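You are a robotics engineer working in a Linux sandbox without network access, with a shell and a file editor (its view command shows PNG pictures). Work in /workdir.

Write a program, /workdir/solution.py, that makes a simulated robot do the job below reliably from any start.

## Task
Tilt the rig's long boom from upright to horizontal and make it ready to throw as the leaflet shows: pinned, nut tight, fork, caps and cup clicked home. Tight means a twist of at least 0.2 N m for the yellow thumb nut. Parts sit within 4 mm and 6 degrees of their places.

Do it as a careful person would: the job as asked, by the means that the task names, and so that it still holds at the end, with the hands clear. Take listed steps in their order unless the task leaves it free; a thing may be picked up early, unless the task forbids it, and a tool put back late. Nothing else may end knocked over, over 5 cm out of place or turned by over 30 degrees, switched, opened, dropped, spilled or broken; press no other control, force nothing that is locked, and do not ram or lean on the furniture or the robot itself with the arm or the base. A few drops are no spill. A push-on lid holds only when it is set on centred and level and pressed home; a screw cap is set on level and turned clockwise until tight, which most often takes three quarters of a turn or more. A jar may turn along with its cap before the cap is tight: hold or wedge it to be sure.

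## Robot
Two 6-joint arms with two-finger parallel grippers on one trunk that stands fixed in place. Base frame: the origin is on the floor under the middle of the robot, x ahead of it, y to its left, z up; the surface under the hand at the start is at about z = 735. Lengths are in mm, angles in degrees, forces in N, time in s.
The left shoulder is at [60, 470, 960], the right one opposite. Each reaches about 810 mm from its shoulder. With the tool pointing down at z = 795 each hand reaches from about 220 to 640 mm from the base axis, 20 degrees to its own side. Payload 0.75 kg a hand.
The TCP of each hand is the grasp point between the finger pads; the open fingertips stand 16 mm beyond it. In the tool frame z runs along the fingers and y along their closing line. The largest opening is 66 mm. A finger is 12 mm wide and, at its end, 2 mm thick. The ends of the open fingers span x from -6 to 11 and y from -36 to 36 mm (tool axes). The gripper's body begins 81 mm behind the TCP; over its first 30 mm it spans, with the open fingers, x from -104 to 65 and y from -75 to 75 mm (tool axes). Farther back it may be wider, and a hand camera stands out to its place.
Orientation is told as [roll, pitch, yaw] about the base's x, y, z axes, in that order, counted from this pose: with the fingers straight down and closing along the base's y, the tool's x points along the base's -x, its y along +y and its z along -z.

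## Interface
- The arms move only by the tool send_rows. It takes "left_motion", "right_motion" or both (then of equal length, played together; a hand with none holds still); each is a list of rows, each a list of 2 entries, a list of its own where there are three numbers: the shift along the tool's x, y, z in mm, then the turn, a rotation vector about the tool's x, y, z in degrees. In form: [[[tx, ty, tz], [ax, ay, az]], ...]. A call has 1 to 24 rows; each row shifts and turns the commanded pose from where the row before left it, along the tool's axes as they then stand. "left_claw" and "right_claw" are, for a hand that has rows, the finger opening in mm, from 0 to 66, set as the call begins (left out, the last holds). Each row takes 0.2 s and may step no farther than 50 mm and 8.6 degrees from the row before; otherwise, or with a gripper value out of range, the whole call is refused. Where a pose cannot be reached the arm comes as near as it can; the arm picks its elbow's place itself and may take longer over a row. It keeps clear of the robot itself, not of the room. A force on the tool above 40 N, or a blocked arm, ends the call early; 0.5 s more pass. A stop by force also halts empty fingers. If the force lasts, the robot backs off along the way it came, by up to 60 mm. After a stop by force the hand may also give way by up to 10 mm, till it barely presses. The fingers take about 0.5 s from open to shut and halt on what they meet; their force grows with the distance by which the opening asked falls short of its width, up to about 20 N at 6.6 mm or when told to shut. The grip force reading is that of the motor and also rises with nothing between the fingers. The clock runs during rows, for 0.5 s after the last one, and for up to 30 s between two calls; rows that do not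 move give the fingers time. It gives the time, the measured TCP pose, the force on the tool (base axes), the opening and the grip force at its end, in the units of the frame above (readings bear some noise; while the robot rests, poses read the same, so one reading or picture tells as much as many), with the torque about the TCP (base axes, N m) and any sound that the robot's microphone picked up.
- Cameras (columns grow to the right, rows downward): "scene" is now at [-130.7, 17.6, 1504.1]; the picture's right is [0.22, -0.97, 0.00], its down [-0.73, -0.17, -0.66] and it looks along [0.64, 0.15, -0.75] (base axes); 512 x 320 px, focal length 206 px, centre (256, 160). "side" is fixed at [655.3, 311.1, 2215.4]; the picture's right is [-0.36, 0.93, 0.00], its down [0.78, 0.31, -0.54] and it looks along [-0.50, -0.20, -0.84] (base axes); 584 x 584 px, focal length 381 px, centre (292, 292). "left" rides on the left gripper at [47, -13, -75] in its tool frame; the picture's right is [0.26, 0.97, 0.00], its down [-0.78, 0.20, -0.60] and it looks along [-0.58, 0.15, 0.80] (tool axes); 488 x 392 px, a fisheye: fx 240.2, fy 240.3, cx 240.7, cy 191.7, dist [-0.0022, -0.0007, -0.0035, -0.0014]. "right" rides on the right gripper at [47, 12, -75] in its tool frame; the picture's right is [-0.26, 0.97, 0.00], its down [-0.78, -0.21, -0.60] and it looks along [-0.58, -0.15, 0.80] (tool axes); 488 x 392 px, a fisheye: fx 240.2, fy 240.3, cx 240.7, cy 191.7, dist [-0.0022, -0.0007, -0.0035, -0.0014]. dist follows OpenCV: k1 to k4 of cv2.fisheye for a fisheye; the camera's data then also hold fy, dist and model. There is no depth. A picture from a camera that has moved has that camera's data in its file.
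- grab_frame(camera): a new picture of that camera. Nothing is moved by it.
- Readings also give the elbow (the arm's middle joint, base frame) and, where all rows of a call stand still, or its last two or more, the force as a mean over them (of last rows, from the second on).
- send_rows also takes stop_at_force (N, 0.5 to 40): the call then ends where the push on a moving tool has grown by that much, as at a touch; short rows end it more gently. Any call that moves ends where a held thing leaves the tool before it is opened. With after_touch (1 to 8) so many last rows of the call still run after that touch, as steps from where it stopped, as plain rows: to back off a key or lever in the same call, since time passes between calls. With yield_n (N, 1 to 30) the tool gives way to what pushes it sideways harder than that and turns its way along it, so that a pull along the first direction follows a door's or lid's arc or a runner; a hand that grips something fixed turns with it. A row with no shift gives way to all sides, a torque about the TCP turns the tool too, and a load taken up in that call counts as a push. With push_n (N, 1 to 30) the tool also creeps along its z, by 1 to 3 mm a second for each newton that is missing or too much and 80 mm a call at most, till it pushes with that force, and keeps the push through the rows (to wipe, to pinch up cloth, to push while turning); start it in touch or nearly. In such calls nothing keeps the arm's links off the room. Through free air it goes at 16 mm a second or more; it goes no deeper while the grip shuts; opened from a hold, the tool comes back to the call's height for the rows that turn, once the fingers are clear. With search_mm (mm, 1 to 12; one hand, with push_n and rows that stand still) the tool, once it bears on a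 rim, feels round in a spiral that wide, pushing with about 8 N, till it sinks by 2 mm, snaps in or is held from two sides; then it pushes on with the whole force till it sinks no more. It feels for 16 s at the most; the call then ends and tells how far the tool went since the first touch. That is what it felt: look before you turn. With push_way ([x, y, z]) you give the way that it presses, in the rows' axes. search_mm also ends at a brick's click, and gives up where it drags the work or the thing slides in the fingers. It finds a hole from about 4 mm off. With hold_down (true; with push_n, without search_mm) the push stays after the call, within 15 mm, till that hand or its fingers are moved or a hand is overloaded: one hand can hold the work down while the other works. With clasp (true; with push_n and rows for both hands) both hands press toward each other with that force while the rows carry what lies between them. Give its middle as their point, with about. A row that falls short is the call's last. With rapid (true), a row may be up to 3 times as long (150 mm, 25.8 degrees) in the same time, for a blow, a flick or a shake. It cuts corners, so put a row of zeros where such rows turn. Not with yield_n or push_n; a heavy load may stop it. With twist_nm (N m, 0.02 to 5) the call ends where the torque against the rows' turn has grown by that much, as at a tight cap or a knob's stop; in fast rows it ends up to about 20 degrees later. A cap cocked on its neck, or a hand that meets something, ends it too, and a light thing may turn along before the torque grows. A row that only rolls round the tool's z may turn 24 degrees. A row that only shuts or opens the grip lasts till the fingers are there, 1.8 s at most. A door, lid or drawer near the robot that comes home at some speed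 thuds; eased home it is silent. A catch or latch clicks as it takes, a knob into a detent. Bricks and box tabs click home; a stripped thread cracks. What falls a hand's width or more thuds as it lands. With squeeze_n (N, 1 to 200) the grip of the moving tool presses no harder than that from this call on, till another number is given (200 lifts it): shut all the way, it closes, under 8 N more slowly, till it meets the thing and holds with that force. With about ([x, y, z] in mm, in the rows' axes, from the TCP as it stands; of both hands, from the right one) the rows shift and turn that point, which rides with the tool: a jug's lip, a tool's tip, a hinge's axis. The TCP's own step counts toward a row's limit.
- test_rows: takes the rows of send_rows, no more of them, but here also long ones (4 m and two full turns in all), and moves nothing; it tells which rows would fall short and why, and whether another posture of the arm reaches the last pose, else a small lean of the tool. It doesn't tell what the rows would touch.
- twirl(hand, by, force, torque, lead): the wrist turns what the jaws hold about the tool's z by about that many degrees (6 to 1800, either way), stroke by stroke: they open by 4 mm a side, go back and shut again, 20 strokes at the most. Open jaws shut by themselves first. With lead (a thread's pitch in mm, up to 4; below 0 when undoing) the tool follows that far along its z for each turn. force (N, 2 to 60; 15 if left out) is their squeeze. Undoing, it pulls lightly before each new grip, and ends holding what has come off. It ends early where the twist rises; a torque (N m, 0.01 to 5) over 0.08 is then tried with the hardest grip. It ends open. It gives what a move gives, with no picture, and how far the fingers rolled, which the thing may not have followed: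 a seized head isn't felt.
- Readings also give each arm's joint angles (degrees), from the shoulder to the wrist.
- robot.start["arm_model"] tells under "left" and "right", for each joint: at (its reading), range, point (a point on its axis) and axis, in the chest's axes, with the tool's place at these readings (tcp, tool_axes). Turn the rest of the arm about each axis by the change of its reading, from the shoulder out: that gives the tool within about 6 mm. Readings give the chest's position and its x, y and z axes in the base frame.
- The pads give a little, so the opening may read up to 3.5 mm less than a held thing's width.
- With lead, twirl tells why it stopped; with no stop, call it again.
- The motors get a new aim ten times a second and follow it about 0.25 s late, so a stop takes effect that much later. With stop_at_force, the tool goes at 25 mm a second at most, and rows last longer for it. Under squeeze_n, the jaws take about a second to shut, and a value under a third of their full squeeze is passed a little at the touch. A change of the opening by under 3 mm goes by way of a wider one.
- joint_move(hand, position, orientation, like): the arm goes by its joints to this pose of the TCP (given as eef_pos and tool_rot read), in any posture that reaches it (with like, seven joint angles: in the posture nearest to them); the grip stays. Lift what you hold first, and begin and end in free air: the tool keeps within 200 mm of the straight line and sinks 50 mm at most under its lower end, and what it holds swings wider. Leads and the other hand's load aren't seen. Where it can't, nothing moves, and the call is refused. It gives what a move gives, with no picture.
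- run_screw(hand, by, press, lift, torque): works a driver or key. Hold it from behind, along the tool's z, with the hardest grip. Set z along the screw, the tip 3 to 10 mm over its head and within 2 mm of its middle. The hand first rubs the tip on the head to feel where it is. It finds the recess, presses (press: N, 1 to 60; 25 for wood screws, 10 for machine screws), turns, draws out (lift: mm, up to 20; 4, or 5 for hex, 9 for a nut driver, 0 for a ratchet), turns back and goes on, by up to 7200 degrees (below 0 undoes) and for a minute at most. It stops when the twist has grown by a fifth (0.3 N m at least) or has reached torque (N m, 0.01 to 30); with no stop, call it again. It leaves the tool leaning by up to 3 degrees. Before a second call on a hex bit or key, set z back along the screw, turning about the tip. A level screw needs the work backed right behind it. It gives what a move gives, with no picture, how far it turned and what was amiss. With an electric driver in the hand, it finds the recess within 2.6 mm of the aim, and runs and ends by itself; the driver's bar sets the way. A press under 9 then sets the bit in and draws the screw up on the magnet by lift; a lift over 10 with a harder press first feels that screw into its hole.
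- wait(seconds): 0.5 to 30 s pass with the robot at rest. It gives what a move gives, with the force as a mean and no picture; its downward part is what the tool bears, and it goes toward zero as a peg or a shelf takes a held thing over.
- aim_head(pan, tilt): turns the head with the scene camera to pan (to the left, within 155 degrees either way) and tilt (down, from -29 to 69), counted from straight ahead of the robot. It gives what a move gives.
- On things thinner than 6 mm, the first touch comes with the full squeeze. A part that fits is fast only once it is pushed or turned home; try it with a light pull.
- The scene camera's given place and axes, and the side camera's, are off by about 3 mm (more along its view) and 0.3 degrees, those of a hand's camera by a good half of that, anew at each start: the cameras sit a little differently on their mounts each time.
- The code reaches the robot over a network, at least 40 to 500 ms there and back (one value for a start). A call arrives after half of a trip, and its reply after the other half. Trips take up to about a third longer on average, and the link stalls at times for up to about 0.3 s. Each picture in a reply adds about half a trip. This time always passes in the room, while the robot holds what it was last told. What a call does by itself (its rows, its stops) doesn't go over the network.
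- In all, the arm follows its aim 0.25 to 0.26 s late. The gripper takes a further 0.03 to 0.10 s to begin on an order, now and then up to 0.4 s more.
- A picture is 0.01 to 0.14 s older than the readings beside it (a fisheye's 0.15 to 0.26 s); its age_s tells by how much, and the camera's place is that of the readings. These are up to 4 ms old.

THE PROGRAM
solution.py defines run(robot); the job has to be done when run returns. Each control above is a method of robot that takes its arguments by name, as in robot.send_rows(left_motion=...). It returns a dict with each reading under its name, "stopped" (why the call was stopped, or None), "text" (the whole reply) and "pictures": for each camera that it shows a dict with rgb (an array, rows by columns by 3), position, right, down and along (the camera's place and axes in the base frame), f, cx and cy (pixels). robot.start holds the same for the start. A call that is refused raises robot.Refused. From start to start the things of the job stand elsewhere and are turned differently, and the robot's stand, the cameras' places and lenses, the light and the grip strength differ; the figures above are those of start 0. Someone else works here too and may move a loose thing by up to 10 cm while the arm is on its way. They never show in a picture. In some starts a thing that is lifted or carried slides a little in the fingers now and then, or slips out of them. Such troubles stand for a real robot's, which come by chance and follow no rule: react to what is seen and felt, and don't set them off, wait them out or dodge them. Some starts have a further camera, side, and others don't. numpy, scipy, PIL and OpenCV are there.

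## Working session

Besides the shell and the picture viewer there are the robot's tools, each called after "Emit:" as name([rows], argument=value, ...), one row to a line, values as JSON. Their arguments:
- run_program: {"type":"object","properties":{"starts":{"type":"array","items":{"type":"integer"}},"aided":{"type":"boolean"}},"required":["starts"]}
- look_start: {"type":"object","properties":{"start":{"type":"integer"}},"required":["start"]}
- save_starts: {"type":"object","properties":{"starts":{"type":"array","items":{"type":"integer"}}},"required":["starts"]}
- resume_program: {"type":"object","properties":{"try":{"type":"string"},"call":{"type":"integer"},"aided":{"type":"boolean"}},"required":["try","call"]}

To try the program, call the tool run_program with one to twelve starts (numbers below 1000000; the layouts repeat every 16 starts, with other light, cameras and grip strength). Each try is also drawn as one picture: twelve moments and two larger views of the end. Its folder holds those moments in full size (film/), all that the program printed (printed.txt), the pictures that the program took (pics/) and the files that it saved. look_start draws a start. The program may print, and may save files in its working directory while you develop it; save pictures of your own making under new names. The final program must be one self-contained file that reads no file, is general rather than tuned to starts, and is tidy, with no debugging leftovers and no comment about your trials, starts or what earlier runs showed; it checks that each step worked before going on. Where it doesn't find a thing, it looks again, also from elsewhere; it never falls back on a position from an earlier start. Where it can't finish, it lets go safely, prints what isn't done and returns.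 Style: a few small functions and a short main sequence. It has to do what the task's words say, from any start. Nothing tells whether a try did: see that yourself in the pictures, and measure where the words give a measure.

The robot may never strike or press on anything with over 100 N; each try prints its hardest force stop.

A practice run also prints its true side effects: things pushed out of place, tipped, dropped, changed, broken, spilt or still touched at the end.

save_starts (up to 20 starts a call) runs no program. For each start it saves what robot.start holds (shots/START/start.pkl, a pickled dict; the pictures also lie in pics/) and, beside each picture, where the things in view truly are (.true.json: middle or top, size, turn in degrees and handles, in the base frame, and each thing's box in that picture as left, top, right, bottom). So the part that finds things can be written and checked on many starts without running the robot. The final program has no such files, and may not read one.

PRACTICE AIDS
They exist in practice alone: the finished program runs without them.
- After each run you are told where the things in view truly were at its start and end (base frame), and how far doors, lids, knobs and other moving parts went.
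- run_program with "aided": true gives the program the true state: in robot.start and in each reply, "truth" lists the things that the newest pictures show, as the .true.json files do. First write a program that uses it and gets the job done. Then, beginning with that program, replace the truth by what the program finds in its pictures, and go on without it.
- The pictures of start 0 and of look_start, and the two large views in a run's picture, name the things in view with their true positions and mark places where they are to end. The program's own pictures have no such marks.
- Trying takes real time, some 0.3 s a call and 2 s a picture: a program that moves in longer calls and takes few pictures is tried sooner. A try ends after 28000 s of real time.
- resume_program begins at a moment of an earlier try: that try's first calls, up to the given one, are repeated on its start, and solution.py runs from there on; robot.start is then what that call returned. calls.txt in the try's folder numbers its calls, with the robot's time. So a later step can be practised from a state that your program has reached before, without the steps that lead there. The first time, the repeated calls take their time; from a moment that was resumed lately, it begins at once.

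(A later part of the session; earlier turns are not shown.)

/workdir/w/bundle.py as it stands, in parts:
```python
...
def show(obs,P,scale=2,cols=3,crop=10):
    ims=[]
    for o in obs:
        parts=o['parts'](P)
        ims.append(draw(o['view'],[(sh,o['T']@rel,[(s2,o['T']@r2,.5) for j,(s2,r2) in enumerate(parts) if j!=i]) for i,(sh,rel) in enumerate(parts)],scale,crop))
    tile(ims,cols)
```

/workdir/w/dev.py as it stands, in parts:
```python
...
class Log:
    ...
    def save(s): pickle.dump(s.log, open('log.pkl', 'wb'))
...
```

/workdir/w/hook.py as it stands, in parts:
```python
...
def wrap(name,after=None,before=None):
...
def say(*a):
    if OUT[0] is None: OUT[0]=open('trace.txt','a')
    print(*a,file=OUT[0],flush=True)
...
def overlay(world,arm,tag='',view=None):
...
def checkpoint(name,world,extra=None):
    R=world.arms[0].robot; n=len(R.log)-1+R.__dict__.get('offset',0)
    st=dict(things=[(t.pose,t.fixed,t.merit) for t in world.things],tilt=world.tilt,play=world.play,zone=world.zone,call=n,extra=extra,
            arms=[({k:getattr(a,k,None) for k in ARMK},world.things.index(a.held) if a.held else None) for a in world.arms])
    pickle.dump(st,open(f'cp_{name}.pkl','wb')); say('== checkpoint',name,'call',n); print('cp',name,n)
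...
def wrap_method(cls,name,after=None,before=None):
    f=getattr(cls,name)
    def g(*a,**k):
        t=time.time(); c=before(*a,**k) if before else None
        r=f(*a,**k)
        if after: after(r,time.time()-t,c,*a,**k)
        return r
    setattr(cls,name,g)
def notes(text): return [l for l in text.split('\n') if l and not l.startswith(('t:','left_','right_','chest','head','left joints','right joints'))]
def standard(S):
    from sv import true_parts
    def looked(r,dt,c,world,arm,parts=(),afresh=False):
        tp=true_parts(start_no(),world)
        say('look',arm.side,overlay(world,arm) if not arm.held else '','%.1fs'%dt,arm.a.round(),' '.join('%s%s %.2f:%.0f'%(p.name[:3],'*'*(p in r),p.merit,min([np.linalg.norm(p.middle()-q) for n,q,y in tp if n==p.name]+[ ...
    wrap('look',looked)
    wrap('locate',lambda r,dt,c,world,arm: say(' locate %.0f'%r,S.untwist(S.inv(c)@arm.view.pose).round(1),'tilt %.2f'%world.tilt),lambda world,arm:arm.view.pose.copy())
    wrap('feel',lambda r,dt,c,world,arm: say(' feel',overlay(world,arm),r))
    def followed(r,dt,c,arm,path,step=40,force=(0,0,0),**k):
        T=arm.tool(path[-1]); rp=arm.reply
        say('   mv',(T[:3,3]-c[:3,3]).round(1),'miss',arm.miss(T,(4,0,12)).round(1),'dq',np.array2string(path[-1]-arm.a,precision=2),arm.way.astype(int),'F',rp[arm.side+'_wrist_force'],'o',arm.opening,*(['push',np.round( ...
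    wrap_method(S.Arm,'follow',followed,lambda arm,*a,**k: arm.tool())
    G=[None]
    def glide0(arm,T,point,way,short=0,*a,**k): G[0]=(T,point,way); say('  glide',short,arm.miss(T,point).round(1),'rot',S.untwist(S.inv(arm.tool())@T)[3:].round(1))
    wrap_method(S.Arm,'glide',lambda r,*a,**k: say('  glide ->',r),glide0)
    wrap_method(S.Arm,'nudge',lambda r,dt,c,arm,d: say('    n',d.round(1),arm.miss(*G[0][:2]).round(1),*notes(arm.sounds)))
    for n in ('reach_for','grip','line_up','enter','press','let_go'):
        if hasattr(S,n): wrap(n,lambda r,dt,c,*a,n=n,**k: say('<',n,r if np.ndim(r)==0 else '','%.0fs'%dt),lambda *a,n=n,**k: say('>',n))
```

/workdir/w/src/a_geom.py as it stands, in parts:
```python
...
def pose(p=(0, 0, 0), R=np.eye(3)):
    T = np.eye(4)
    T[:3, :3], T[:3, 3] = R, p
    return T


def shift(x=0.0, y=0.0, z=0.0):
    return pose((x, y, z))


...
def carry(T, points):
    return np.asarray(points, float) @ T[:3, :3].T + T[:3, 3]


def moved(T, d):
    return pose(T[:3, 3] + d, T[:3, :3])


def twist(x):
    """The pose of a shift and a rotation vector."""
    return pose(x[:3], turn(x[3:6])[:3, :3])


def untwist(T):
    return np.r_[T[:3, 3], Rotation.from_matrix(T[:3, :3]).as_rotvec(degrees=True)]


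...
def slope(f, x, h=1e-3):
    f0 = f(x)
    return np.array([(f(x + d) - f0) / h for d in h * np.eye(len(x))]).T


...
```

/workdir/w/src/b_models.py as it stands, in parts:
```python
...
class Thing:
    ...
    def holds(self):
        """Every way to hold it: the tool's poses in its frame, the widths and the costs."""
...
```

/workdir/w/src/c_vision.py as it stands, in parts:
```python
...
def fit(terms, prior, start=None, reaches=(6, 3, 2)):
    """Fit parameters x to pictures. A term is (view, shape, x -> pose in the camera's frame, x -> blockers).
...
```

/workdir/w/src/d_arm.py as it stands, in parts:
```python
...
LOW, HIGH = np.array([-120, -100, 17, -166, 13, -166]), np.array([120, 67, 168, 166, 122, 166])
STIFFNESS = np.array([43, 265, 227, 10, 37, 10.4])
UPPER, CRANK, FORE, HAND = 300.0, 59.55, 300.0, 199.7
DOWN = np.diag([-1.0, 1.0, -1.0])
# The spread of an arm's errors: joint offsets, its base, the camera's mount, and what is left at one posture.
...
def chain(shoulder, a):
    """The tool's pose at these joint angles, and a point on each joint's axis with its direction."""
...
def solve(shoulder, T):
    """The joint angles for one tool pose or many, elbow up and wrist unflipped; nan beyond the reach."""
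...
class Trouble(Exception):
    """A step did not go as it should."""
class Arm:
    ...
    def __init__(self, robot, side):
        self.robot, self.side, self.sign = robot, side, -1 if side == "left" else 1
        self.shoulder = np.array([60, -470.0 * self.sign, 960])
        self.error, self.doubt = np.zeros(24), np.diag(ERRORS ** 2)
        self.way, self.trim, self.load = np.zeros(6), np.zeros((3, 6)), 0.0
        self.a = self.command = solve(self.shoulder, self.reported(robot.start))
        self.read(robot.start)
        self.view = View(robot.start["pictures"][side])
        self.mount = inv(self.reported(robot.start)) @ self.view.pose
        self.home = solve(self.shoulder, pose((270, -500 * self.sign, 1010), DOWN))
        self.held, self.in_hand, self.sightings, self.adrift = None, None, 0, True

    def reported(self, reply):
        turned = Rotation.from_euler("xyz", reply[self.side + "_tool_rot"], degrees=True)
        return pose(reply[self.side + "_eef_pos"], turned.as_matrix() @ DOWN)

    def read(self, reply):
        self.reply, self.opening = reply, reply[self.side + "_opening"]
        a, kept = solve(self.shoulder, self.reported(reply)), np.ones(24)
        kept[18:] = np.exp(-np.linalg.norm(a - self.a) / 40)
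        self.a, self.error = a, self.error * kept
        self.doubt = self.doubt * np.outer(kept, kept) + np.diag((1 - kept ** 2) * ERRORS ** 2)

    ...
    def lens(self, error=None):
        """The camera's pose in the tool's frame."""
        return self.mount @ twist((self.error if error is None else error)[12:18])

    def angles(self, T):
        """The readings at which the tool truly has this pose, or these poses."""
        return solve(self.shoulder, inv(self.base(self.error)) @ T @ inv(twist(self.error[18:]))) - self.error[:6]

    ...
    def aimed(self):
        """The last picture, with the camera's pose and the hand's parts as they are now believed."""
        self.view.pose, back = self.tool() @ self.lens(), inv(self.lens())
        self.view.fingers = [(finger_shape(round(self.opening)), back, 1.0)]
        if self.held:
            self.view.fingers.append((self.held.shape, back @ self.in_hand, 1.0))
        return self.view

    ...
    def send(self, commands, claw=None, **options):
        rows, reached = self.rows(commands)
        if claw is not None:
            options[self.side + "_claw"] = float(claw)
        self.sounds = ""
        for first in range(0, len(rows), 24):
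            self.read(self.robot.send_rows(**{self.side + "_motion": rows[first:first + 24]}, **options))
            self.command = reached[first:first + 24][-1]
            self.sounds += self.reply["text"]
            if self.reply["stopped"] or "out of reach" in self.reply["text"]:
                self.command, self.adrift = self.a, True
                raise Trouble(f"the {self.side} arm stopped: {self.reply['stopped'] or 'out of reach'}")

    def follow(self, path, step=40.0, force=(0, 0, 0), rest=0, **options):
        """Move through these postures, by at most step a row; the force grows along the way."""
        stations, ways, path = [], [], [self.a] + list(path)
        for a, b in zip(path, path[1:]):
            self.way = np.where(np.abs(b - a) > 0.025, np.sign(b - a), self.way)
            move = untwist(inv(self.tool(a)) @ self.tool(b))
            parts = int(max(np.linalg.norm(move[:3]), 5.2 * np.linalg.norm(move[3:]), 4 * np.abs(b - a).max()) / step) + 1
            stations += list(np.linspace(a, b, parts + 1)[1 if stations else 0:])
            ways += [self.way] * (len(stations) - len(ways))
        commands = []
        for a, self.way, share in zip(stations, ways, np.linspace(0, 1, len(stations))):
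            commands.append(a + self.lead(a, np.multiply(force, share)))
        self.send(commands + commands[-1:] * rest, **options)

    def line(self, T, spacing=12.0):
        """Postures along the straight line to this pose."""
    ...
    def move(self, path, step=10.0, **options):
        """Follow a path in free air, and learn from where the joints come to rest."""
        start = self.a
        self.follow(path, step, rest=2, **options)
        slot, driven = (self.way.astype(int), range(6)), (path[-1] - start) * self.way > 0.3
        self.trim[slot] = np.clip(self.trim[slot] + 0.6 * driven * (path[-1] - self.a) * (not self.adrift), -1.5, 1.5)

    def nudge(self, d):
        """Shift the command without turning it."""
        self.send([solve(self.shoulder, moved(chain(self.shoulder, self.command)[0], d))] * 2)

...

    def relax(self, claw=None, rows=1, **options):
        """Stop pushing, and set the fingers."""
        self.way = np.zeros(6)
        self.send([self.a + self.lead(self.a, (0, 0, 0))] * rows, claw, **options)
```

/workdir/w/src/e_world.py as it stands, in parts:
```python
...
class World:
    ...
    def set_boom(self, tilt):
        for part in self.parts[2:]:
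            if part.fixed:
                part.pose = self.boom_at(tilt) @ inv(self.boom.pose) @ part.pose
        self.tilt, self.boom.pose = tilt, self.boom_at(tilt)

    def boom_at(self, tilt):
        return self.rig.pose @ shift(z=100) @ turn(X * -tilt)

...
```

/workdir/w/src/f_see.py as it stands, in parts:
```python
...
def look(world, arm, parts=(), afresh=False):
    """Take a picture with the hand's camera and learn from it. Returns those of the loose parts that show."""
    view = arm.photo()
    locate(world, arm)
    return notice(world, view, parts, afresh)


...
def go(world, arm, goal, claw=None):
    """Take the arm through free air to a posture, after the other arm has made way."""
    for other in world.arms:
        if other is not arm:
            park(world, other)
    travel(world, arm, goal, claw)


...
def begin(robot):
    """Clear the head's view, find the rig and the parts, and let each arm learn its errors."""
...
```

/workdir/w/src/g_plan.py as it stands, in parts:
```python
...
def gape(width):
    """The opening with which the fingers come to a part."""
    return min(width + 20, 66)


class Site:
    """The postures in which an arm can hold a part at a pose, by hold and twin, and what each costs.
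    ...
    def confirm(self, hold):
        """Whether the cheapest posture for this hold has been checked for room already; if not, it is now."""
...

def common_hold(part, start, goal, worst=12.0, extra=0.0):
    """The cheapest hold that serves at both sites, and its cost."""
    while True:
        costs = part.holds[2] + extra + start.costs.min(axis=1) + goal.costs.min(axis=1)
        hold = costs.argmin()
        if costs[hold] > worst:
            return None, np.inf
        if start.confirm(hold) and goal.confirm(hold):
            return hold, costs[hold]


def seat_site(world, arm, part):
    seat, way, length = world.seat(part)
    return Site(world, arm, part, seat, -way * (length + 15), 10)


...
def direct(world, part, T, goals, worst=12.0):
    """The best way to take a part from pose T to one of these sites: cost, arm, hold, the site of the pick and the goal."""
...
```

View /workdir/start0/pics/000_scene.png

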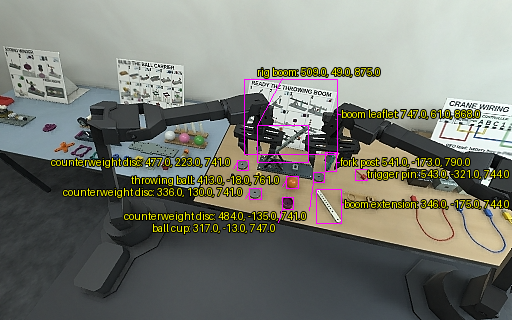

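```bash
cd /workdir; cat w/dev.py; cat runs/013_start0/trace.txt | tail -70 | cut -c1-220; ls runs/013_start0; nproc; free -g
```

```text
import numpy as np, cv2, os, sys, time, pickle
from scipy.spatial.transform import Rotation as Rot
np.set_printoptions(precision=1, suppress=True, linewidth=160)
R0 = np.diag([-1., 1., -1.])
def rpy(r, p, y): return Rot.from_euler('xyz', [r, p, y], degrees=True).as_matrix() @ R0
def torpy(R): return Rot.from_matrix(R @ R0.T).as_euler('xyz', degrees=True)
def rv(v): return Rot.from_rotvec(v, degrees=True).as_matrix()
def aim(az, tilt, spin=0):
    "tool leaning by tilt toward azimuth az, spun about its own z"
    return rpy(0, -tilt, az) @ rv([0, 0, spin])
class Log:
    def __init__(s, robot):
        s.robot = robot; s.start = robot.start; s.log = [('start', {}, robot.start)]; s.last = robot.start
        s.Refused = robot.Refused
    def __getattr__(s, n):
        f = getattr(s.robot, n)
        def g(**k):
            t=time.time(); r = f(**k); r['wall']=time.time()-t
            if 't' in r: s.last = r
            else: r['state'] = {a: b for a, b in s.last.items() if a != 'pictures'}
            s.log.append((n, k, r)); return r
        return g
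    def save(s): pickle.dump(s.log, open('log.pkl', 'wb'))
class Hand:
    def __init__(s, robot, side):
        s.robot, s.side = robot, side
        s.take(robot.start); s.cp, s.cR = s.p.copy(), s.R.copy()
    def take(s, r):
        s.r = r
        s.p = np.array(r[s.side + '_eef_pos']); s.R = rpy(*r[s.side + '_tool_rot'])
    def rows(s, p, R, step=40, ang=7.5):
        d = np.array(p, float) - s.cp
        rv = Rot.from_matrix(s.cR.T @ R).as_rotvec(degrees=True)
        n = int(max(1, np.ceil(np.linalg.norm(d) / step), np.ceil(np.linalg.norm(rv) / ang)))
        dR = Rot.from_rotvec(rv / n, degrees=True).as_matrix()
        out = []; C = s.cR
        for i in range(n):
            out.append([(C.T @ d / n).tolist(), (rv / n).tolist()]); C = C @ dR
        return out
    def go(s, p, R=None, claw=None, step=40, still=0, **kw):
        R = s.cR if R is None else R
        rows = s.rows(p, R, step) + [[[0,0,0],[0,0,0]]]*still
        for i in range(0, len(rows), 24):
            a = {s.side + '_motion': rows[i:i + 24]}
            if claw is not None: a[s.side + '_claw'] = claw
            r = s.robot.send_rows(**a, **kw)
        s.cp, s.cR = np.array(p, float), R
        s.take(r)
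        extra=[l for l in r['text'].split('\n') if not l.startswith(('t:','left_','right_','chest','head','left joints','right joints'))]
        print(s.side, 'go', s.cp, torpy(R), '->', s.p-s.cp, Rot.from_matrix(s.R@R.T).as_rotvec(degrees=True), 'F', r[s.side + '_wrist_force'], 'o', r[s.side+'_opening'], r['stopped'], 't', r['t'], 'w%.1f'%r.get('wall',0), extra)
        if np.linalg.norm(s.p - s.cp) > 20 or r['stopped']: s.cp, s.cR = s.p.copy(), s.R.copy()
        return r
    def view(s, target, R, dist, pix=(0, -25), **kw):
        "put the target at this distance and at these angles in the picture"
        sg = -1 if s.side == 'left' else 1
        c = np.array([47, 12.5 * sg, -75.]); al = np.array([-.58, -.15 * sg, .8]); dn = np.array([-.78, -.205 * sg, -.6]); rt = np.cross(dn, al)
        d = al + np.tan(np.radians(pix[0])) * rt + np.tan(np.radians(pix[1])) * dn; d /= np.linalg.norm(d)
        s.go(np.array(target) - R @ (c + d * dist), R, still=2, **kw)
        return s.robot.grab_frame(camera=s.side)
   mv [-62.8 378.6  17.4] miss [-1.6 -0.2 -0.7] dq [ 0.03 -0.45  0.46 -0.03 -0.21 -0.26] [ 1 -1  1  1  1  1] F [6.1, 0.8, 1.5] o 66.0
   mv [ -67.4 -395.4   16. ] miss [-0.4  0.7 -0.4] dq [ 0.13 -0.32  0.31  0.04 -0.28  0.32] [-1 -1  1 -1  1 -1] F [6.1, -1.3, 0.5] o 66.0
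   mv [ 205.7 -388.7  -87.1] miss [ 1.2 -0.1  3.1] dq [ 0.13 -0.16 -0.33 -0.34  0.28  0.26] [-1  1 -1  1 -1  1] F [-5.4, 6.5, 1.1] o 66.0
 locate 464 [-1.9  2.9  4.2 -0.3 -1.   3.6] tilt 55.03
look left 1 12.0s [-43.  22.  93.  10.  31.  17.] for* 0.20:1 pin 0.06:1 ext 0.07:3 cap 0.07:2 cap 0.07:2 cup* 0.26:1 dis 0.08:1 dis 0.07:2 dis 0.06:2 nut 0.06:1 bal* 0.63:0
   mv [-43.8 -25.3 -42. ] miss [-0.6  0.8 -1.4] dq [-0.01  0.13 -0.02 -0.1   0.23  0.08] [-1  1 -1  1  1 -1] F [-5.6, 8.1, -0.2] o 66.0
 locate 537 [ 0.7  0.6  0.4 -0.5 -0.2 -0.2] tilt 55.04
look left 2 9.0s [-53.  30.  86.  27.  48. -69.] for* 0.34:2 pin 0.06:1 ext 0.07:3 cap* 0.82:1 cap* 0.69:0 cup 0.26:1 dis 0.08:1 dis* 0.67:0 dis* 0.50:1 nut* 0.70:1 bal* 0.63:0
   mv [-163.8  424.6  127.3] miss [0.9 1.1 1.4] dq [ 0.47  0.21 -0.42 -0.2   0.24  0.2 ] [ 1 -1  1 -1  1  1] F [6.3, -0.3, 1.9] o 66.0
   mv [ 145.   550.2 -136.5] miss [ 0.1 -0.4 -1.2] dq [-0.   -0.08  0.48 -0.38 -0.48  0.37] [-1  1 -1  1 -1 -1] F [-6.5, -10.7, -0.3] o 66.0
 locate 466 [ 1.  -3.5 -3.5 -1.6  4.7 -4.3] tilt 55.06
look right 3 9.8s [ 63.  45.  62. -31.  50.  84.] for 0.34:2 pin* 0.24:0 ext 0.07:3 cap 0.82:1 cap 0.69:0 cup 0.26:1 dis 0.08:1 dis* 0.67:0 dis* 0.40:1 nut* 0.49:1 bal* 0.63:0
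   mv [ 19.3 -41.4   3.5] miss [-0.9 -0.  -0.7] dq [ 0.15 -0.13  0.53 -0.55 -0.32  0.36] [-1 -1  1 -1  1 -1] F [6.0, 12.5, -2.6] o 66.0
 locate 581 [ 0.4  0.3 -0.2  0.  -0.1  0. ] tilt 55.09
look right 4 7.2s [ 62.  44.  65. -40.  56.  77.] for* 0.52:2 pin* 0.28:1 ext 0.07:3 cap 0.82:1 cap 0.69:0 cup 0.26:1 dis 0.08:1 dis* 0.67:0 dis* 0.41:1 nut 0.49:1 bal 0.63:0
   mv [ -75.1 -168.    -6.8] miss [1.3 1.3 1.3] dq [-0.    0.27 -0.71  0.01  0.52 -0.45] [-1 -1  1  1  1 -1] F [6.5, 7.0, -3.0] o 66.0
 locate 219 [-0.   0.9 -0.2 -0.2  0.1  0.1] tilt 55.05
look right 5 4.7s [ 47.  27.  88.   1.  74. -19.] for 0.52:2 pin* 0.51:1 ext* 0.86:0 cap 0.82:1 cap 0.69:0 cup* 0.32:1 dis* 0.35:0 dis 0.67:0 dis 0.41:1 nut* 0.49:1 bal* 0.48:0
== checkpoint begin call 24
plan 0.1 right [   0.    -6.5   80.6 -100.8 -100.8  -41.8]
> reach_for
   mv [195.6 -62.9 -25.1] miss [-0.9 -0.6 -2.6] dq [-0.14  0.2   0.34  0.42 -0.05 -0.03] [ 1  1  1  1 -1 -1] F [2.3, 0.7, 3.4] o 53.3
 locate 114 [ 0.   0.9  1.4  0.  -0.  -0.1] tilt 55.05
look right 6 5.3s [12. 47. 69. 51. 71. 77.] for* 0.75:1
   mv [ -6.3  21.7 -20. ] miss [-2.3  0.7 -0.4] dq [ 0.01  0.04  0.23  0.35  0.35 -0.3 ] [ 1  1  1  1 -1  1] F [2.6, -0.4, 2.5] o 53.3
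 locate 126 [ 0.2  0.3  0.2  0.  -0.  -0. ] tilt 55.05
look right 7 3.8s [14. 48. 71. 53. 66. 77.] for* 0.58:1
   mv [-3.2 10.3 -9.6] miss [ 1.5 -0.7  0.8] dq [-0.09  0.1  -0.44 -0.23  0.2   0.35] [ 1  1 -1  1 -1 -1] F [-8.0, -3.3, 1.7] o 53.3
  glide 0 [ 0.7  4.9 -4.9] rot [-0.  -0.1  0.1]
    n [ 0.8  2.2 -2.2] [-0.5  2.8 -3. ]
    n [-0.4  2.  -2.2] [-0.8  1.3 -1.8]
    n [-0.7  1.1 -1.5] [-0.1 -0.4  0.9]
  glide -> True
< reach_for None 33s
> grip
< grip None 3s
   mv [-0.  0. 30.] miss [-0.  -0.2 -0.4] dq [-0.07 -0.08  0.38  0.39 -0.3  -0.32] [ 1 -1 -1 -1  1  1] F [2.5, 0.6, -5.6] o 31.7
== checkpoint picked call 38
> line_up
   mv [-33.5 147.3  13.6] miss [0.2 0.2 1.4] dq [ 0.08 -0.33  0.36 -0.01 -0.45  0.03] [ 1  1 -1  1 -1  1] F [-5.8, -4.2, 0.8] o 31.7
 locate 224 [ 0.8  0.3 -0.1 -0.1 -0.1 -0. ] tilt 55.03
look right  7.4s [ 32.  49.  64.  52.  52. 100.] 
 feel 8 (np.float64(0.6729222173760815), np.float64(100.61049811111894), array([-0.5, -0.1,  0.5, -0. ,  0.2,  0.5]))
   mv [-1.1 -0.  -9.8] miss [-0.6  0.3 -1.4] dq [ 0.11  0.23 -0.41 -0.65  0.31  0.38] [ 1  1  1  1 -1 -1] F [0.8, -0.4, 2.2] o 31.7
 locate 228 [-0.1  0.2  0.1  0.1 -0.  -0. ] tilt 55.13
look right  3.8s [32. 49. 65. 53. 50. 98.] 
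 feel 9 (np.float64(0.6658861163167524), np.float64(99.98256261605334), array([-0.4, -0.2,  0.6, -0.1,  0.4,  0.8]))
< line_up  23s
== checkpoint lined call 45
> enter
  glide 12.5 [ -0.   -0.6 -21.7] rot [ 0.3 -0.7 -0.5]
    n [-0.  -0.5 -3. ] [ -0.2  -1.  -19. ]
    n [-0.1 -0.8 -3. ] [ -0.2  -0.8 -16.8]
    n [-0.2 -0.6 -3. ] [  0.6  -0.5 -13.9]
    n [ 0.5 -0.4 -0.3] [  0.9  -0.3 -13.4]
    n [ 0.7 -0.2 -0.3] [  1.1  -0.  -12.6]
    n [ 0.9 -0.  -0.3] [ 1.8  0.4 -9.8]
    n [1.4 0.3 0. ] [ 0.8  0.  -9.2]
    n [0.6 0.  0. ] [ 0.6  0.  -9.2]
    n [0.5 0.  0. ] [ 0.4 -0.1 -9.1]
  glide -> True
  glide 7 [ 0.4 -0.1 -9.1] rot [ 0.2 -0.6 -0.7]
    n [ 0.3 -0.1 -1.5] [-0.2 -0.3 -7.1]
  glide -> True
< enter True 23s
> press
   mv [-0.8  0.5 -7. ] miss [ 1.1 -0.   0.6] dq [-0.24  0.14  0.    1.08  0.1  -0.49] [ 1  1 -1 -1 -1 -1] F [-10.2, -4.8, 3.5] o 31.7 push [ 0.  0. -2.]
   mv [ 1.  -0.1  0.4] miss [0.5 0.4 1.7] dq [-0.31  0.06  0.17  1.74  0.21 -0.62] [-1  1 -1  1  1 -1] F [8.8, 9.8, 6.6] o 31.7 push [ 0.  0. -6.] heard: snap
   mv [0.5 0.3 1.5] miss [0.2 4.5 5.3] dq [-0.65  0.44 -0.06  5.19  0.84 -0.76] [-1  1  1  1  1 -1] F [14.1, 15.7, 10.5] o 32.0 push [  0.   0. -12.]
calls.txt
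cp_begin.pkl
cp_lined.pkl
cp_picked.pkl
film
film.png
log.pkl
o001.jpg
o002.jpg
o003.jpg
o004.jpg
o005.jpg
o006.jpg
o007.jpg
o008.jpg
o009.jpg
pics
printed.txt
solution.py
trace.txt
2
               total        used        free      shared  buff/cache   available
Mem:               3           0           3           0           0           3
Swap:              0           0           0
```

```bash
cd /workdir; ls pics | head -30; ls /tmp/*.png | head -50; cat runs/013_start0/printed.txt | head -20
```

```text
/tmp/m.png
/tmp/m1.png
/tmp/m2.png
cp begin 24
cp picked 38
cp lined 45
trouble the right arm stopped: stopped in row 10 (right hand): the held thing left the tool; the commanded pose is now the measured one
```

View /workdir/runs/013_start0/o009.jpg

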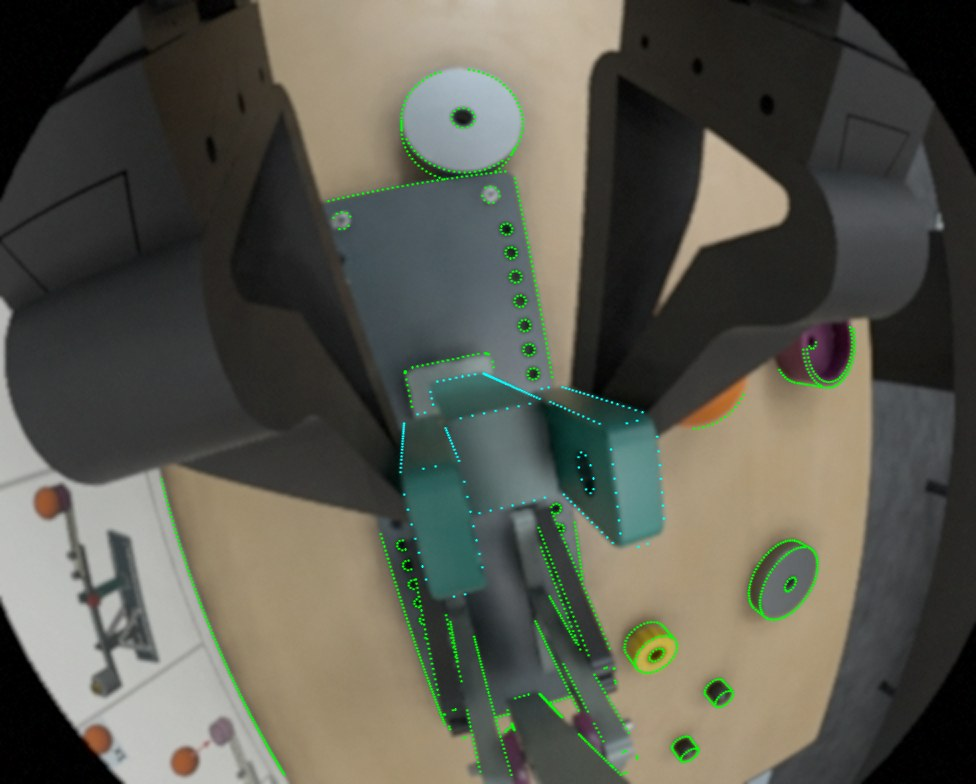

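```bash
cd /workdir/w/src; python - <<'E'
import re
s=open('d_arm.py').read()
s=s.replace('''STIFFNESS = np.array([43, 265, 227, 10, 37, 10.4])
''','''STIFFNESS = np.array([43, 265, 227, 10, 37, 10.4])
STICK = np.array([0.12, 1.1, 0.45, 0.15, 0.18, 0.15])  # how far a joint's command leads before it moves
''')
s=s.replace('''        self.held, self.in_hand, self.sightings, self.adrift = None, None, 0, True
''','''        self.held, self.in_hand, self.gripped, self.sightings, self.adrift, self.sounds = None, None, None, 0, True, ""
''')
s=s.replace('''        self.a = self.command = solve(self.shoulder, self.reported(robot.start))
        self.read(robot.start)
''','''        self.a = self.command = solve(self.shoulder, self.reported(robot.start))
        self.held, self.in_hand, self.gripped, self.sightings, self.adrift, self.sounds = None, None, None, 0, True, ""
        self.read(robot.start)
''',1)
s=s.replace('''1010), DOWN))
        self.held, self.in_hand, self.gripped, self.sightings, self.adrift, self.sounds = None, None, None, 0, True, ""
''','''1010), DOWN))
''')
s=s.replace('''        self.reply, self.opening = reply, reply[self.side + "_opening"]
''','''        self.reply, self.opening = reply, reply[self.side + "_opening"]
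        self.sounds += "".join(line for line in reply["text"].splitlines() if line.startswith("heard"))
''')
s=s.replace('''        self.sounds = ""
        for first''','''        for first''').replace('''            self.sounds += self.reply["text"]
''','')
s=s.replace('''        stations, ways, path = [], [], [self.a] + list(path)
''','''        stations, ways, path = [], [], [self.a] + list(path)
        if np.isnan(path).any():
            raise Trouble(f"the {self.side} arm does not reach")
''')
a=s.index('    def nudge('); b=s.index('    def relax(')
s=s[:a]+'''    def nudge(self, point, d, way, wound):
        """Shift the command, without turning it, so that a point of the tool moves by d, above all across the way.

        wound tells how much of its lead each joint has taken up, from -1 to 1; its new value is returned.
        """
        (T, points, axes), aim, before = chain(self.shoulder, self.a), chain(self.shoulder, self.command)[0], self.a
        lever, rate = np.cross(axes, carry(T, point) - points) * RAD, slope(lambda t: solve(self.shoulder, moved(aim, t)), np.zeros(3))
        best, rng = d, np.random.default_rng(0)
        for spread in (3, 1, 0.3):
            tried = np.vstack([best, best + rng.normal(size=(400, 3)) * spread])
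            lead = wound * STICK + tried @ rate.T
            off = (lead - np.clip(lead, -STICK, STICK)) @ lever - d
            off -= 0.6 * np.outer(off @ way, way)
            best = tried[(np.sum(off ** 2, 1) + 0.01 * np.sum((tried - d) ** 2, 1)).argmin()]
        self.send([solve(self.shoulder, moved(aim, best))] * 2)
        went = self.a - before
        return np.where(np.abs(went) > 0.2, np.sign(went), np.clip(wound + (rate @ best - went) / STICK, -1, 1))

    def glide(self, T, point, way, stages):
        """Slide a point of the tool along its line to pose T. Returns False if it is held back.

        A stage tells how far short of T it ends, how near the line the point must be by then, and the longest step.
        """
        slack, waits, wound = 0.0, 0, 0.9 * self.way
        for short, within, pace in stages:
            while True:
                miss = self.miss(T, point)
                ahead, aside = miss @ way - short, miss - way * (miss @ way)
                off = np.linalg.norm(aside)
                waiting = off > within + 0.3 * max(ahead, 0) and ahead > -1.5 and slack < 2 and waits < 8
                if ahead < 0.5 and not waiting:
                    break
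                if slack > 6:
                    return False
                waits += waiting
                step = 0.3 if waiting else np.clip(0.6 * ahead, 1.2, pace)
                wound = self.nudge(point, way * step + aside * (0.8 if slack < 2 else 0) * min(1, 3 / max(off, 0.1)), way, wound)
                gained = (miss - self.miss(T, point)) @ way
                slack = 0.0 if gained > max(0.6 * step, 0.3) else max(slack + step - gained, 0)
        return True

'''+s[b:]
open('d_arm.py','w').write(s)
s=open('g_plan.py').read()
a=s.index('def common_hold'); b=s.index('def seat_site')
s=s[:a]+'''def common_hold(part, sites, worst=12.0, extra=0.0):
    """The cheapest hold that serves at all these sites, and its cost."""
    while True:
        costs = part.holds[2] + extra + sum(site.costs.min(axis=1) for site in sites)
        hold = costs.argmin()
        if costs[hold] > worst:
            return None, np.inf
        if all(site.confirm(hold) for site in sites):
            return hold, costs[hold]


'''+s[b:]
s=s.replace('common_hold(part, start, goal,','common_hold(part, (start, goal),')
open('g_plan.py','w').write(s)
E
cat > h_work.py <<'E'
from g_plan import *


# ---------------------------------------------------------------- handling a part

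PADS = shift(PAD, 0, 11)


def nearest(poses, T):
    """That of the poses which is turned least from T."""
    return poses[np.einsum("nij,ij->n", poses[:, :3, :3], T[:3, :3]).argmax()]


def reach_for(world, arm, part, hold, tool):
    """Bring the open fingers round a part, looking on the way."""
    go(world, arm, arm.angles(tool @ shift(z=-50)), gape(part.holds[1][hold]))
    for back in (22, 8):
        wanted = [] if part.fixed else [part]
        if look(world, arm, wanted, afresh=True) != wanted:
            raise Trouble(f"the {part.name} is not where it was")
        before, tool = tool, nearest(part.pose @ part.twins @ part.holds[0][hold], tool)
        if np.linalg.norm(untwist(inv(before) @ tool) / [8, 8, 8, 15, 15, 15]) > 1:
            raise Trouble(f"the {part.name} has moved")
        arm.move(arm.line(tool @ shift(z=-back)))
    arm.glide(tool, PADS[:3, 3], tool[:3, 2], [(0, 1.2, 3)])


def grip(arm, part, width):
    """Shut the fingers on a part."""
    arm.send([arm.command] * 5, claw=0)
    if not width - 5 < arm.opening < width + 3:
        raise Trouble(f"the {part.name} is not between the fingers")


def square(part, in_hand, hold):
    """The part's pose in the hand once the pads have centred it and lie flat on it."""
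    twin = nearest(np.linalg.inv(part.twins @ part.holds[0][hold]), in_hand)
    x = untwist(inv(PADS) @ in_hand @ inv(twin) @ PADS)
    return PADS @ twist(x * [1, 0, 1, 0, 1, 0]) @ inv(PADS) @ twin


def feel(world, arm):
    """Find in the last picture how the held part sits between the fingers. Returns the share of its edges that show."""
    view, back = copy.copy(arm.view), inv(arm.lens())
    view.fingers = view.fingers[:1]

    def place(x):
        return PADS @ twist(x) @ inv(PADS) @ arm.gripped

    terms = [(view, arm.held.shape, lambda x: back @ place(x), lambda x: [])]
    x, told, share, amount = fit(terms, (2.0, 0.5, 1.5, 1.5, 3, 1.5), reaches=(8, 5, 3, 2))
    arm.in_hand = place(x)
    arm.aimed()
    return share, amount, x


def refit(world, arm, part, T, spreads):
    """The pose near T that a part on the rig has in the last picture, the share of edges borne out, and their amount."""
    view, back, middle = arm.view, inv(arm.view.pose), pose(part.shape.middle)
    blockers = world.blockers(view.pose, carry(T, part.shape.middle), part.shape.size, [part])

    def place(x):
        return T @ middle @ twist(x) @ inv(middle)

    x, _, share, amount = fit([(view, part.shape, lambda x: back @ place(x), lambda x: blockers)], spreads, reaches=(8, 5, 3, 2))
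    return place(x), share, amount


def pick(world, arm, part, hold, tool):
    reach_for(world, arm, part, hold, tool)
    grip(arm, part, part.holds[1][hold])
    arm.in_hand = arm.gripped = square(part, inv(arm.tool()) @ part.pose, hold)
    arm.held, arm.load = part, part.mass
    arm.move(arm.line(moved(arm.tool(), Z * 30)))


def line_up(world, arm, part, tool):
    """Hold the part just before its seat, true to the way in. Returns the tool's pose at home."""
    seat, way, length = world.seat(part)
    go(world, arm, arm.angles(moved(nearest(seat @ part.twins @ inv(arm.in_hand), tool), -way * (length + 22))))
    for back in (10, 0):
        look(world, arm)
        feel(world, arm)
        if part.name == "cup":
            host = world.parts[2]
            host.pose = refit(world, arm, host, host.pose, (1.5, 1, 1, 0.7, 0.7, 1.5))[0]
        seat, way, length = world.seat(part)
        tool = nearest(seat @ part.twins @ inv(arm.in_hand), tool)
        if back:
            arm.move(arm.line(moved(tool, -way * (length + back))))
    return tool


def enter(arm, tool, way, length):
    """Lead the part's nose into its seat. Returns whether it went in."""
    return arm.glide(tool, carry(arm.in_hand, arm.held.nose), way, [(length + 1.5, 0.45, 3), (length - 4, 0.6, 1.5)])


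def press(arm, tool, way, pushes):
    """Push the held part home, harder and harder till it snaps."""
    arm.follow(arm.line(tool, 5), 4, way * 2, rest=1)
    for push in pushes:
        if "snap" in arm.sounds or "click" in arm.sounds:
            break
        arm.follow([arm.angles(tool)], 4, way * push, rest=2)
    return "snap" in arm.sounds or "click" in arm.sounds


def let_go(arm, spare=10):
    """Open the fingers and draw them back."""
    arm.load = 0.0
    arm.relax(rows=2)
    if arm.held:
        arm.held.pose, arm.held = arm.tool() @ arm.in_hand, None
    arm.send([arm.command] * 4, claw=min(arm.opening + spare + 2, 66))
    arm.follow(arm.line(arm.tool() @ shift(z=-45)), 8, rest=2)


def lower_boom(world):
    boom, plans = world.boom, []
    for arm in world.arms:
        sites = [Site(world, arm, boom, world.boom_at(tilt), 0 * Z) for tilt in np.linspace(world.tilt, 0, 4)]
        plans.append((*common_hold(boom, sites, 30), arm))
    hold, _, arm = min(plans, key=lambda plan: plan[1])
    if hold is None:
        raise Trouble("the boom is out of reach")
    reach_for(world, arm, boom, hold, boom.pose @ boom.holds[0][hold])
    grip(arm, boom, boom.holds[1][hold])
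    held = inv(boom.pose) @ arm.tool()
    for tilts in np.split(np.linspace(world.tilt, 0.5, 21)[1:], 4):
        arm.follow([arm.angles(world.boom_at(tilt) @ held) for tilt in tilts], 10)
    arm.follow([arm.angles(world.boom_at(0.5) @ held)], 4, -3 * Z, rest=2)
    let_go(arm, 16)
    world.set_boom(0.5)
    world.play = 3.0
    look(world, arm)
    world.play = 0.3


def mount(world, part):
    cost, arm, hold, start, goal = direct(world, part, part.pose, [seat_site(world, arm, part) for arm in world.arms])
    if hold is None:
        raise Trouble("no plan")
    pick(world, arm, part, hold, start.tool(hold))
    tool = line_up(world, arm, part, goal.tool(hold))
    seat, way, length = world.seat(part)
    arm.sounds = ""
    if not enter(arm, tool, way, length):
        raise Trouble("not entered")
    press(arm, tool, way, (4, 7, 10, 13) if part.name in ("fork", "cap", "cup") else (3,))
    if part.name == "nut":
        return arm
    let_go(arm)
    part.pose, part.fixed = seat, True
    look(world, arm)
    found = refit(world, arm, part, seat, (2, 2, 2, 3, 3, 3))
    return arm
E
cd ..; python - <<'E'
s=open('hook.py').read()
s=s.replace("*notes(arm.sounds))\n    wrap_method(S.Arm,'follow'","*notes(arm.reply['text']))\n    wrap_method(S.Arm,'follow'")
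s=s.replace("def glide0(arm,T,point,way,short=0,*a,**k): G[0]=(T,point,way); say('  glide',short,","def glide0(arm,T,point,way,short): G[0]=(T,point,way); say('  glide',short[0][0],")
s=s.replace("lambda r,dt,c,arm,d: say('    n',d.round(1),arm.miss(*G[0][:2]).round(1),*notes(arm.sounds)))","lambda r,dt,c,arm,p,d,*a: say('    n',d.round(1),arm.miss(*G[0][:2]).round(1),*notes(arm.reply['text'])))")
s=s.replace("    def followed(","""    wrap('refit',lambda r,dt,c,world,arm,part,T,*a: say(' refit',part.name,S.untwist(S.inv(T)@r[0]).round(1),'%.2f %.0f'%r[1:]))
    wrap('direct',lambda r,dt,c,world,part,*a,**k: say('plan',part.name,'%.1f'%r[0],r[1].side,S.untwist(part.holds[0][r[2]]) if r[2] is not None else None,'%.0fs'%dt))
    def followed(""")
s=s.replace("say(' feel',overlay(world,arm),r))","say(' feel',overlay(world,arm),'%.2f %.0f'%r[:2],r[2].round(1)))")
open('hook.py','w').write(s)
E
cat > ../solution.py <<'E'
import sys; sys.path[:0]=['/workdir/w','/workdir/w/src']
from hook import *
import h_work as S
standard(S)
def run(robot):
    robot=Log(robot)
    try:
        world=S.begin(robot); checkpoint('begin',world)
        for k,part in enumerate(world.parts[:10]):
            say('#####',part.name)
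            S.mount(world,part); checkpoint(f'p{k}',world)
            if k==0: S.lower_boom(world); checkpoint('boom',world)
    except S.Trouble as e: print('trouble',e)
    finally: robot.save()
E
python -c "
import sys; sys.path[:0]=['/workdir/w','/workdir/w/src']
import h_work"
```

```text
(no output)
```

Emit:
run_program(starts=[0])

```text
start 0: the program ran to its end; ended at 419 s after 240 calls; force stops 0; side effects: rig cap1 is still touched; picture: runs/015_start0/film.png
truly, at the start (base frame, mm): trigger pin middle [543.0, -321.0, 744.0], turned -45.0 degrees; boom extension middle [346.0, -175.0, 744.0], turned 34.0 degrees; throwing ball middle [413.0, -18.0, 761.0], turned -84.0 degrees; counterweight disc middle [484.0, -135.0, 741.0], turned 76.0 degrees; counterweight disc middle [477.0, 223.0, 741.0], turned 48.0 degrees; counterweight disc middle [336.0, 130.0, 741.0], turned -116.0 degrees; fork post middle [541.0, -173.0, 790.0], turned 99.0 degrees; locking cap middle [406.0, 251.0, 742.0], turned -78.0 degrees; locking cap middle [383.0, 203.0, 742.0], turned -135.0 degrees; ball cup middle [317.0, -13.0, 747.0], turned -176.0 degrees; yellow thumb nut middle [434.0, 134.0, 742.0], turned 129.0 degrees; rig boom middle [509.0, 49.0, 875.0], turned to 55.0 degrees (shut -8.0, open 58.0); boom leaflet middle [747.0, 61.0, 868.0], turned -94.0 degrees
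truly, at the end (base frame, mm): trigger pin middle [502.0, -25.0, 845.0], turned -91.0 degrees; boom extension middle [509.0, -141.0, 849.0], turned -90.0 degrees; throwing ball middle [413.0, -18.0, 761.0], turned -84.0 degrees; counterweight disc middle [484.0, -135.0, 741.0], turned 76.0 degrees; counterweight disc middle [477.0, 223.0, 741.0], turned 48.0 degrees; counterweight disc middle [336.0, 130.0, 741.0], turned -116.0 degrees; fork post middle [509.0, -25.0, 801.0], turned 90.0 degrees; locking cap middle [509.0, -73.0, 858.0], turned -19.0 degrees; locking cap middle [509.0, -107.0, 874.0], turned -78.0 degrees; ball cup middle [317.0, -13.0, 747.0], turned -176.0 degrees; yellow thumb nut middle [434.0, 134.0, 742.0], turned 129.0 degrees; rig boom middle [509.0, 27.0, 837.0], turned to -0.1 degrees (shut -8.0, open 58.0); red lead middle [353.0, -580.0, 738.0]; boom leaflet middle [747.0, 61.0, 868.0], turned -94.0 degrees; red plug middle [455.0, -528.0, 742.0], turned -90.0 degrees; red plug middle [455.0, -632.0, 742.0], turned -90.0 degrees
truly, parts that move: rig boom turns from -8 (shut) to 58 (open) degrees: 55 at the start, -0.2 to 55.2 on the way, -0.1 at the end
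cp begin 23
cp p0 58
cp boom 81
cp p1 128
cp p2 169
cp p3 213
trouble not entered
```

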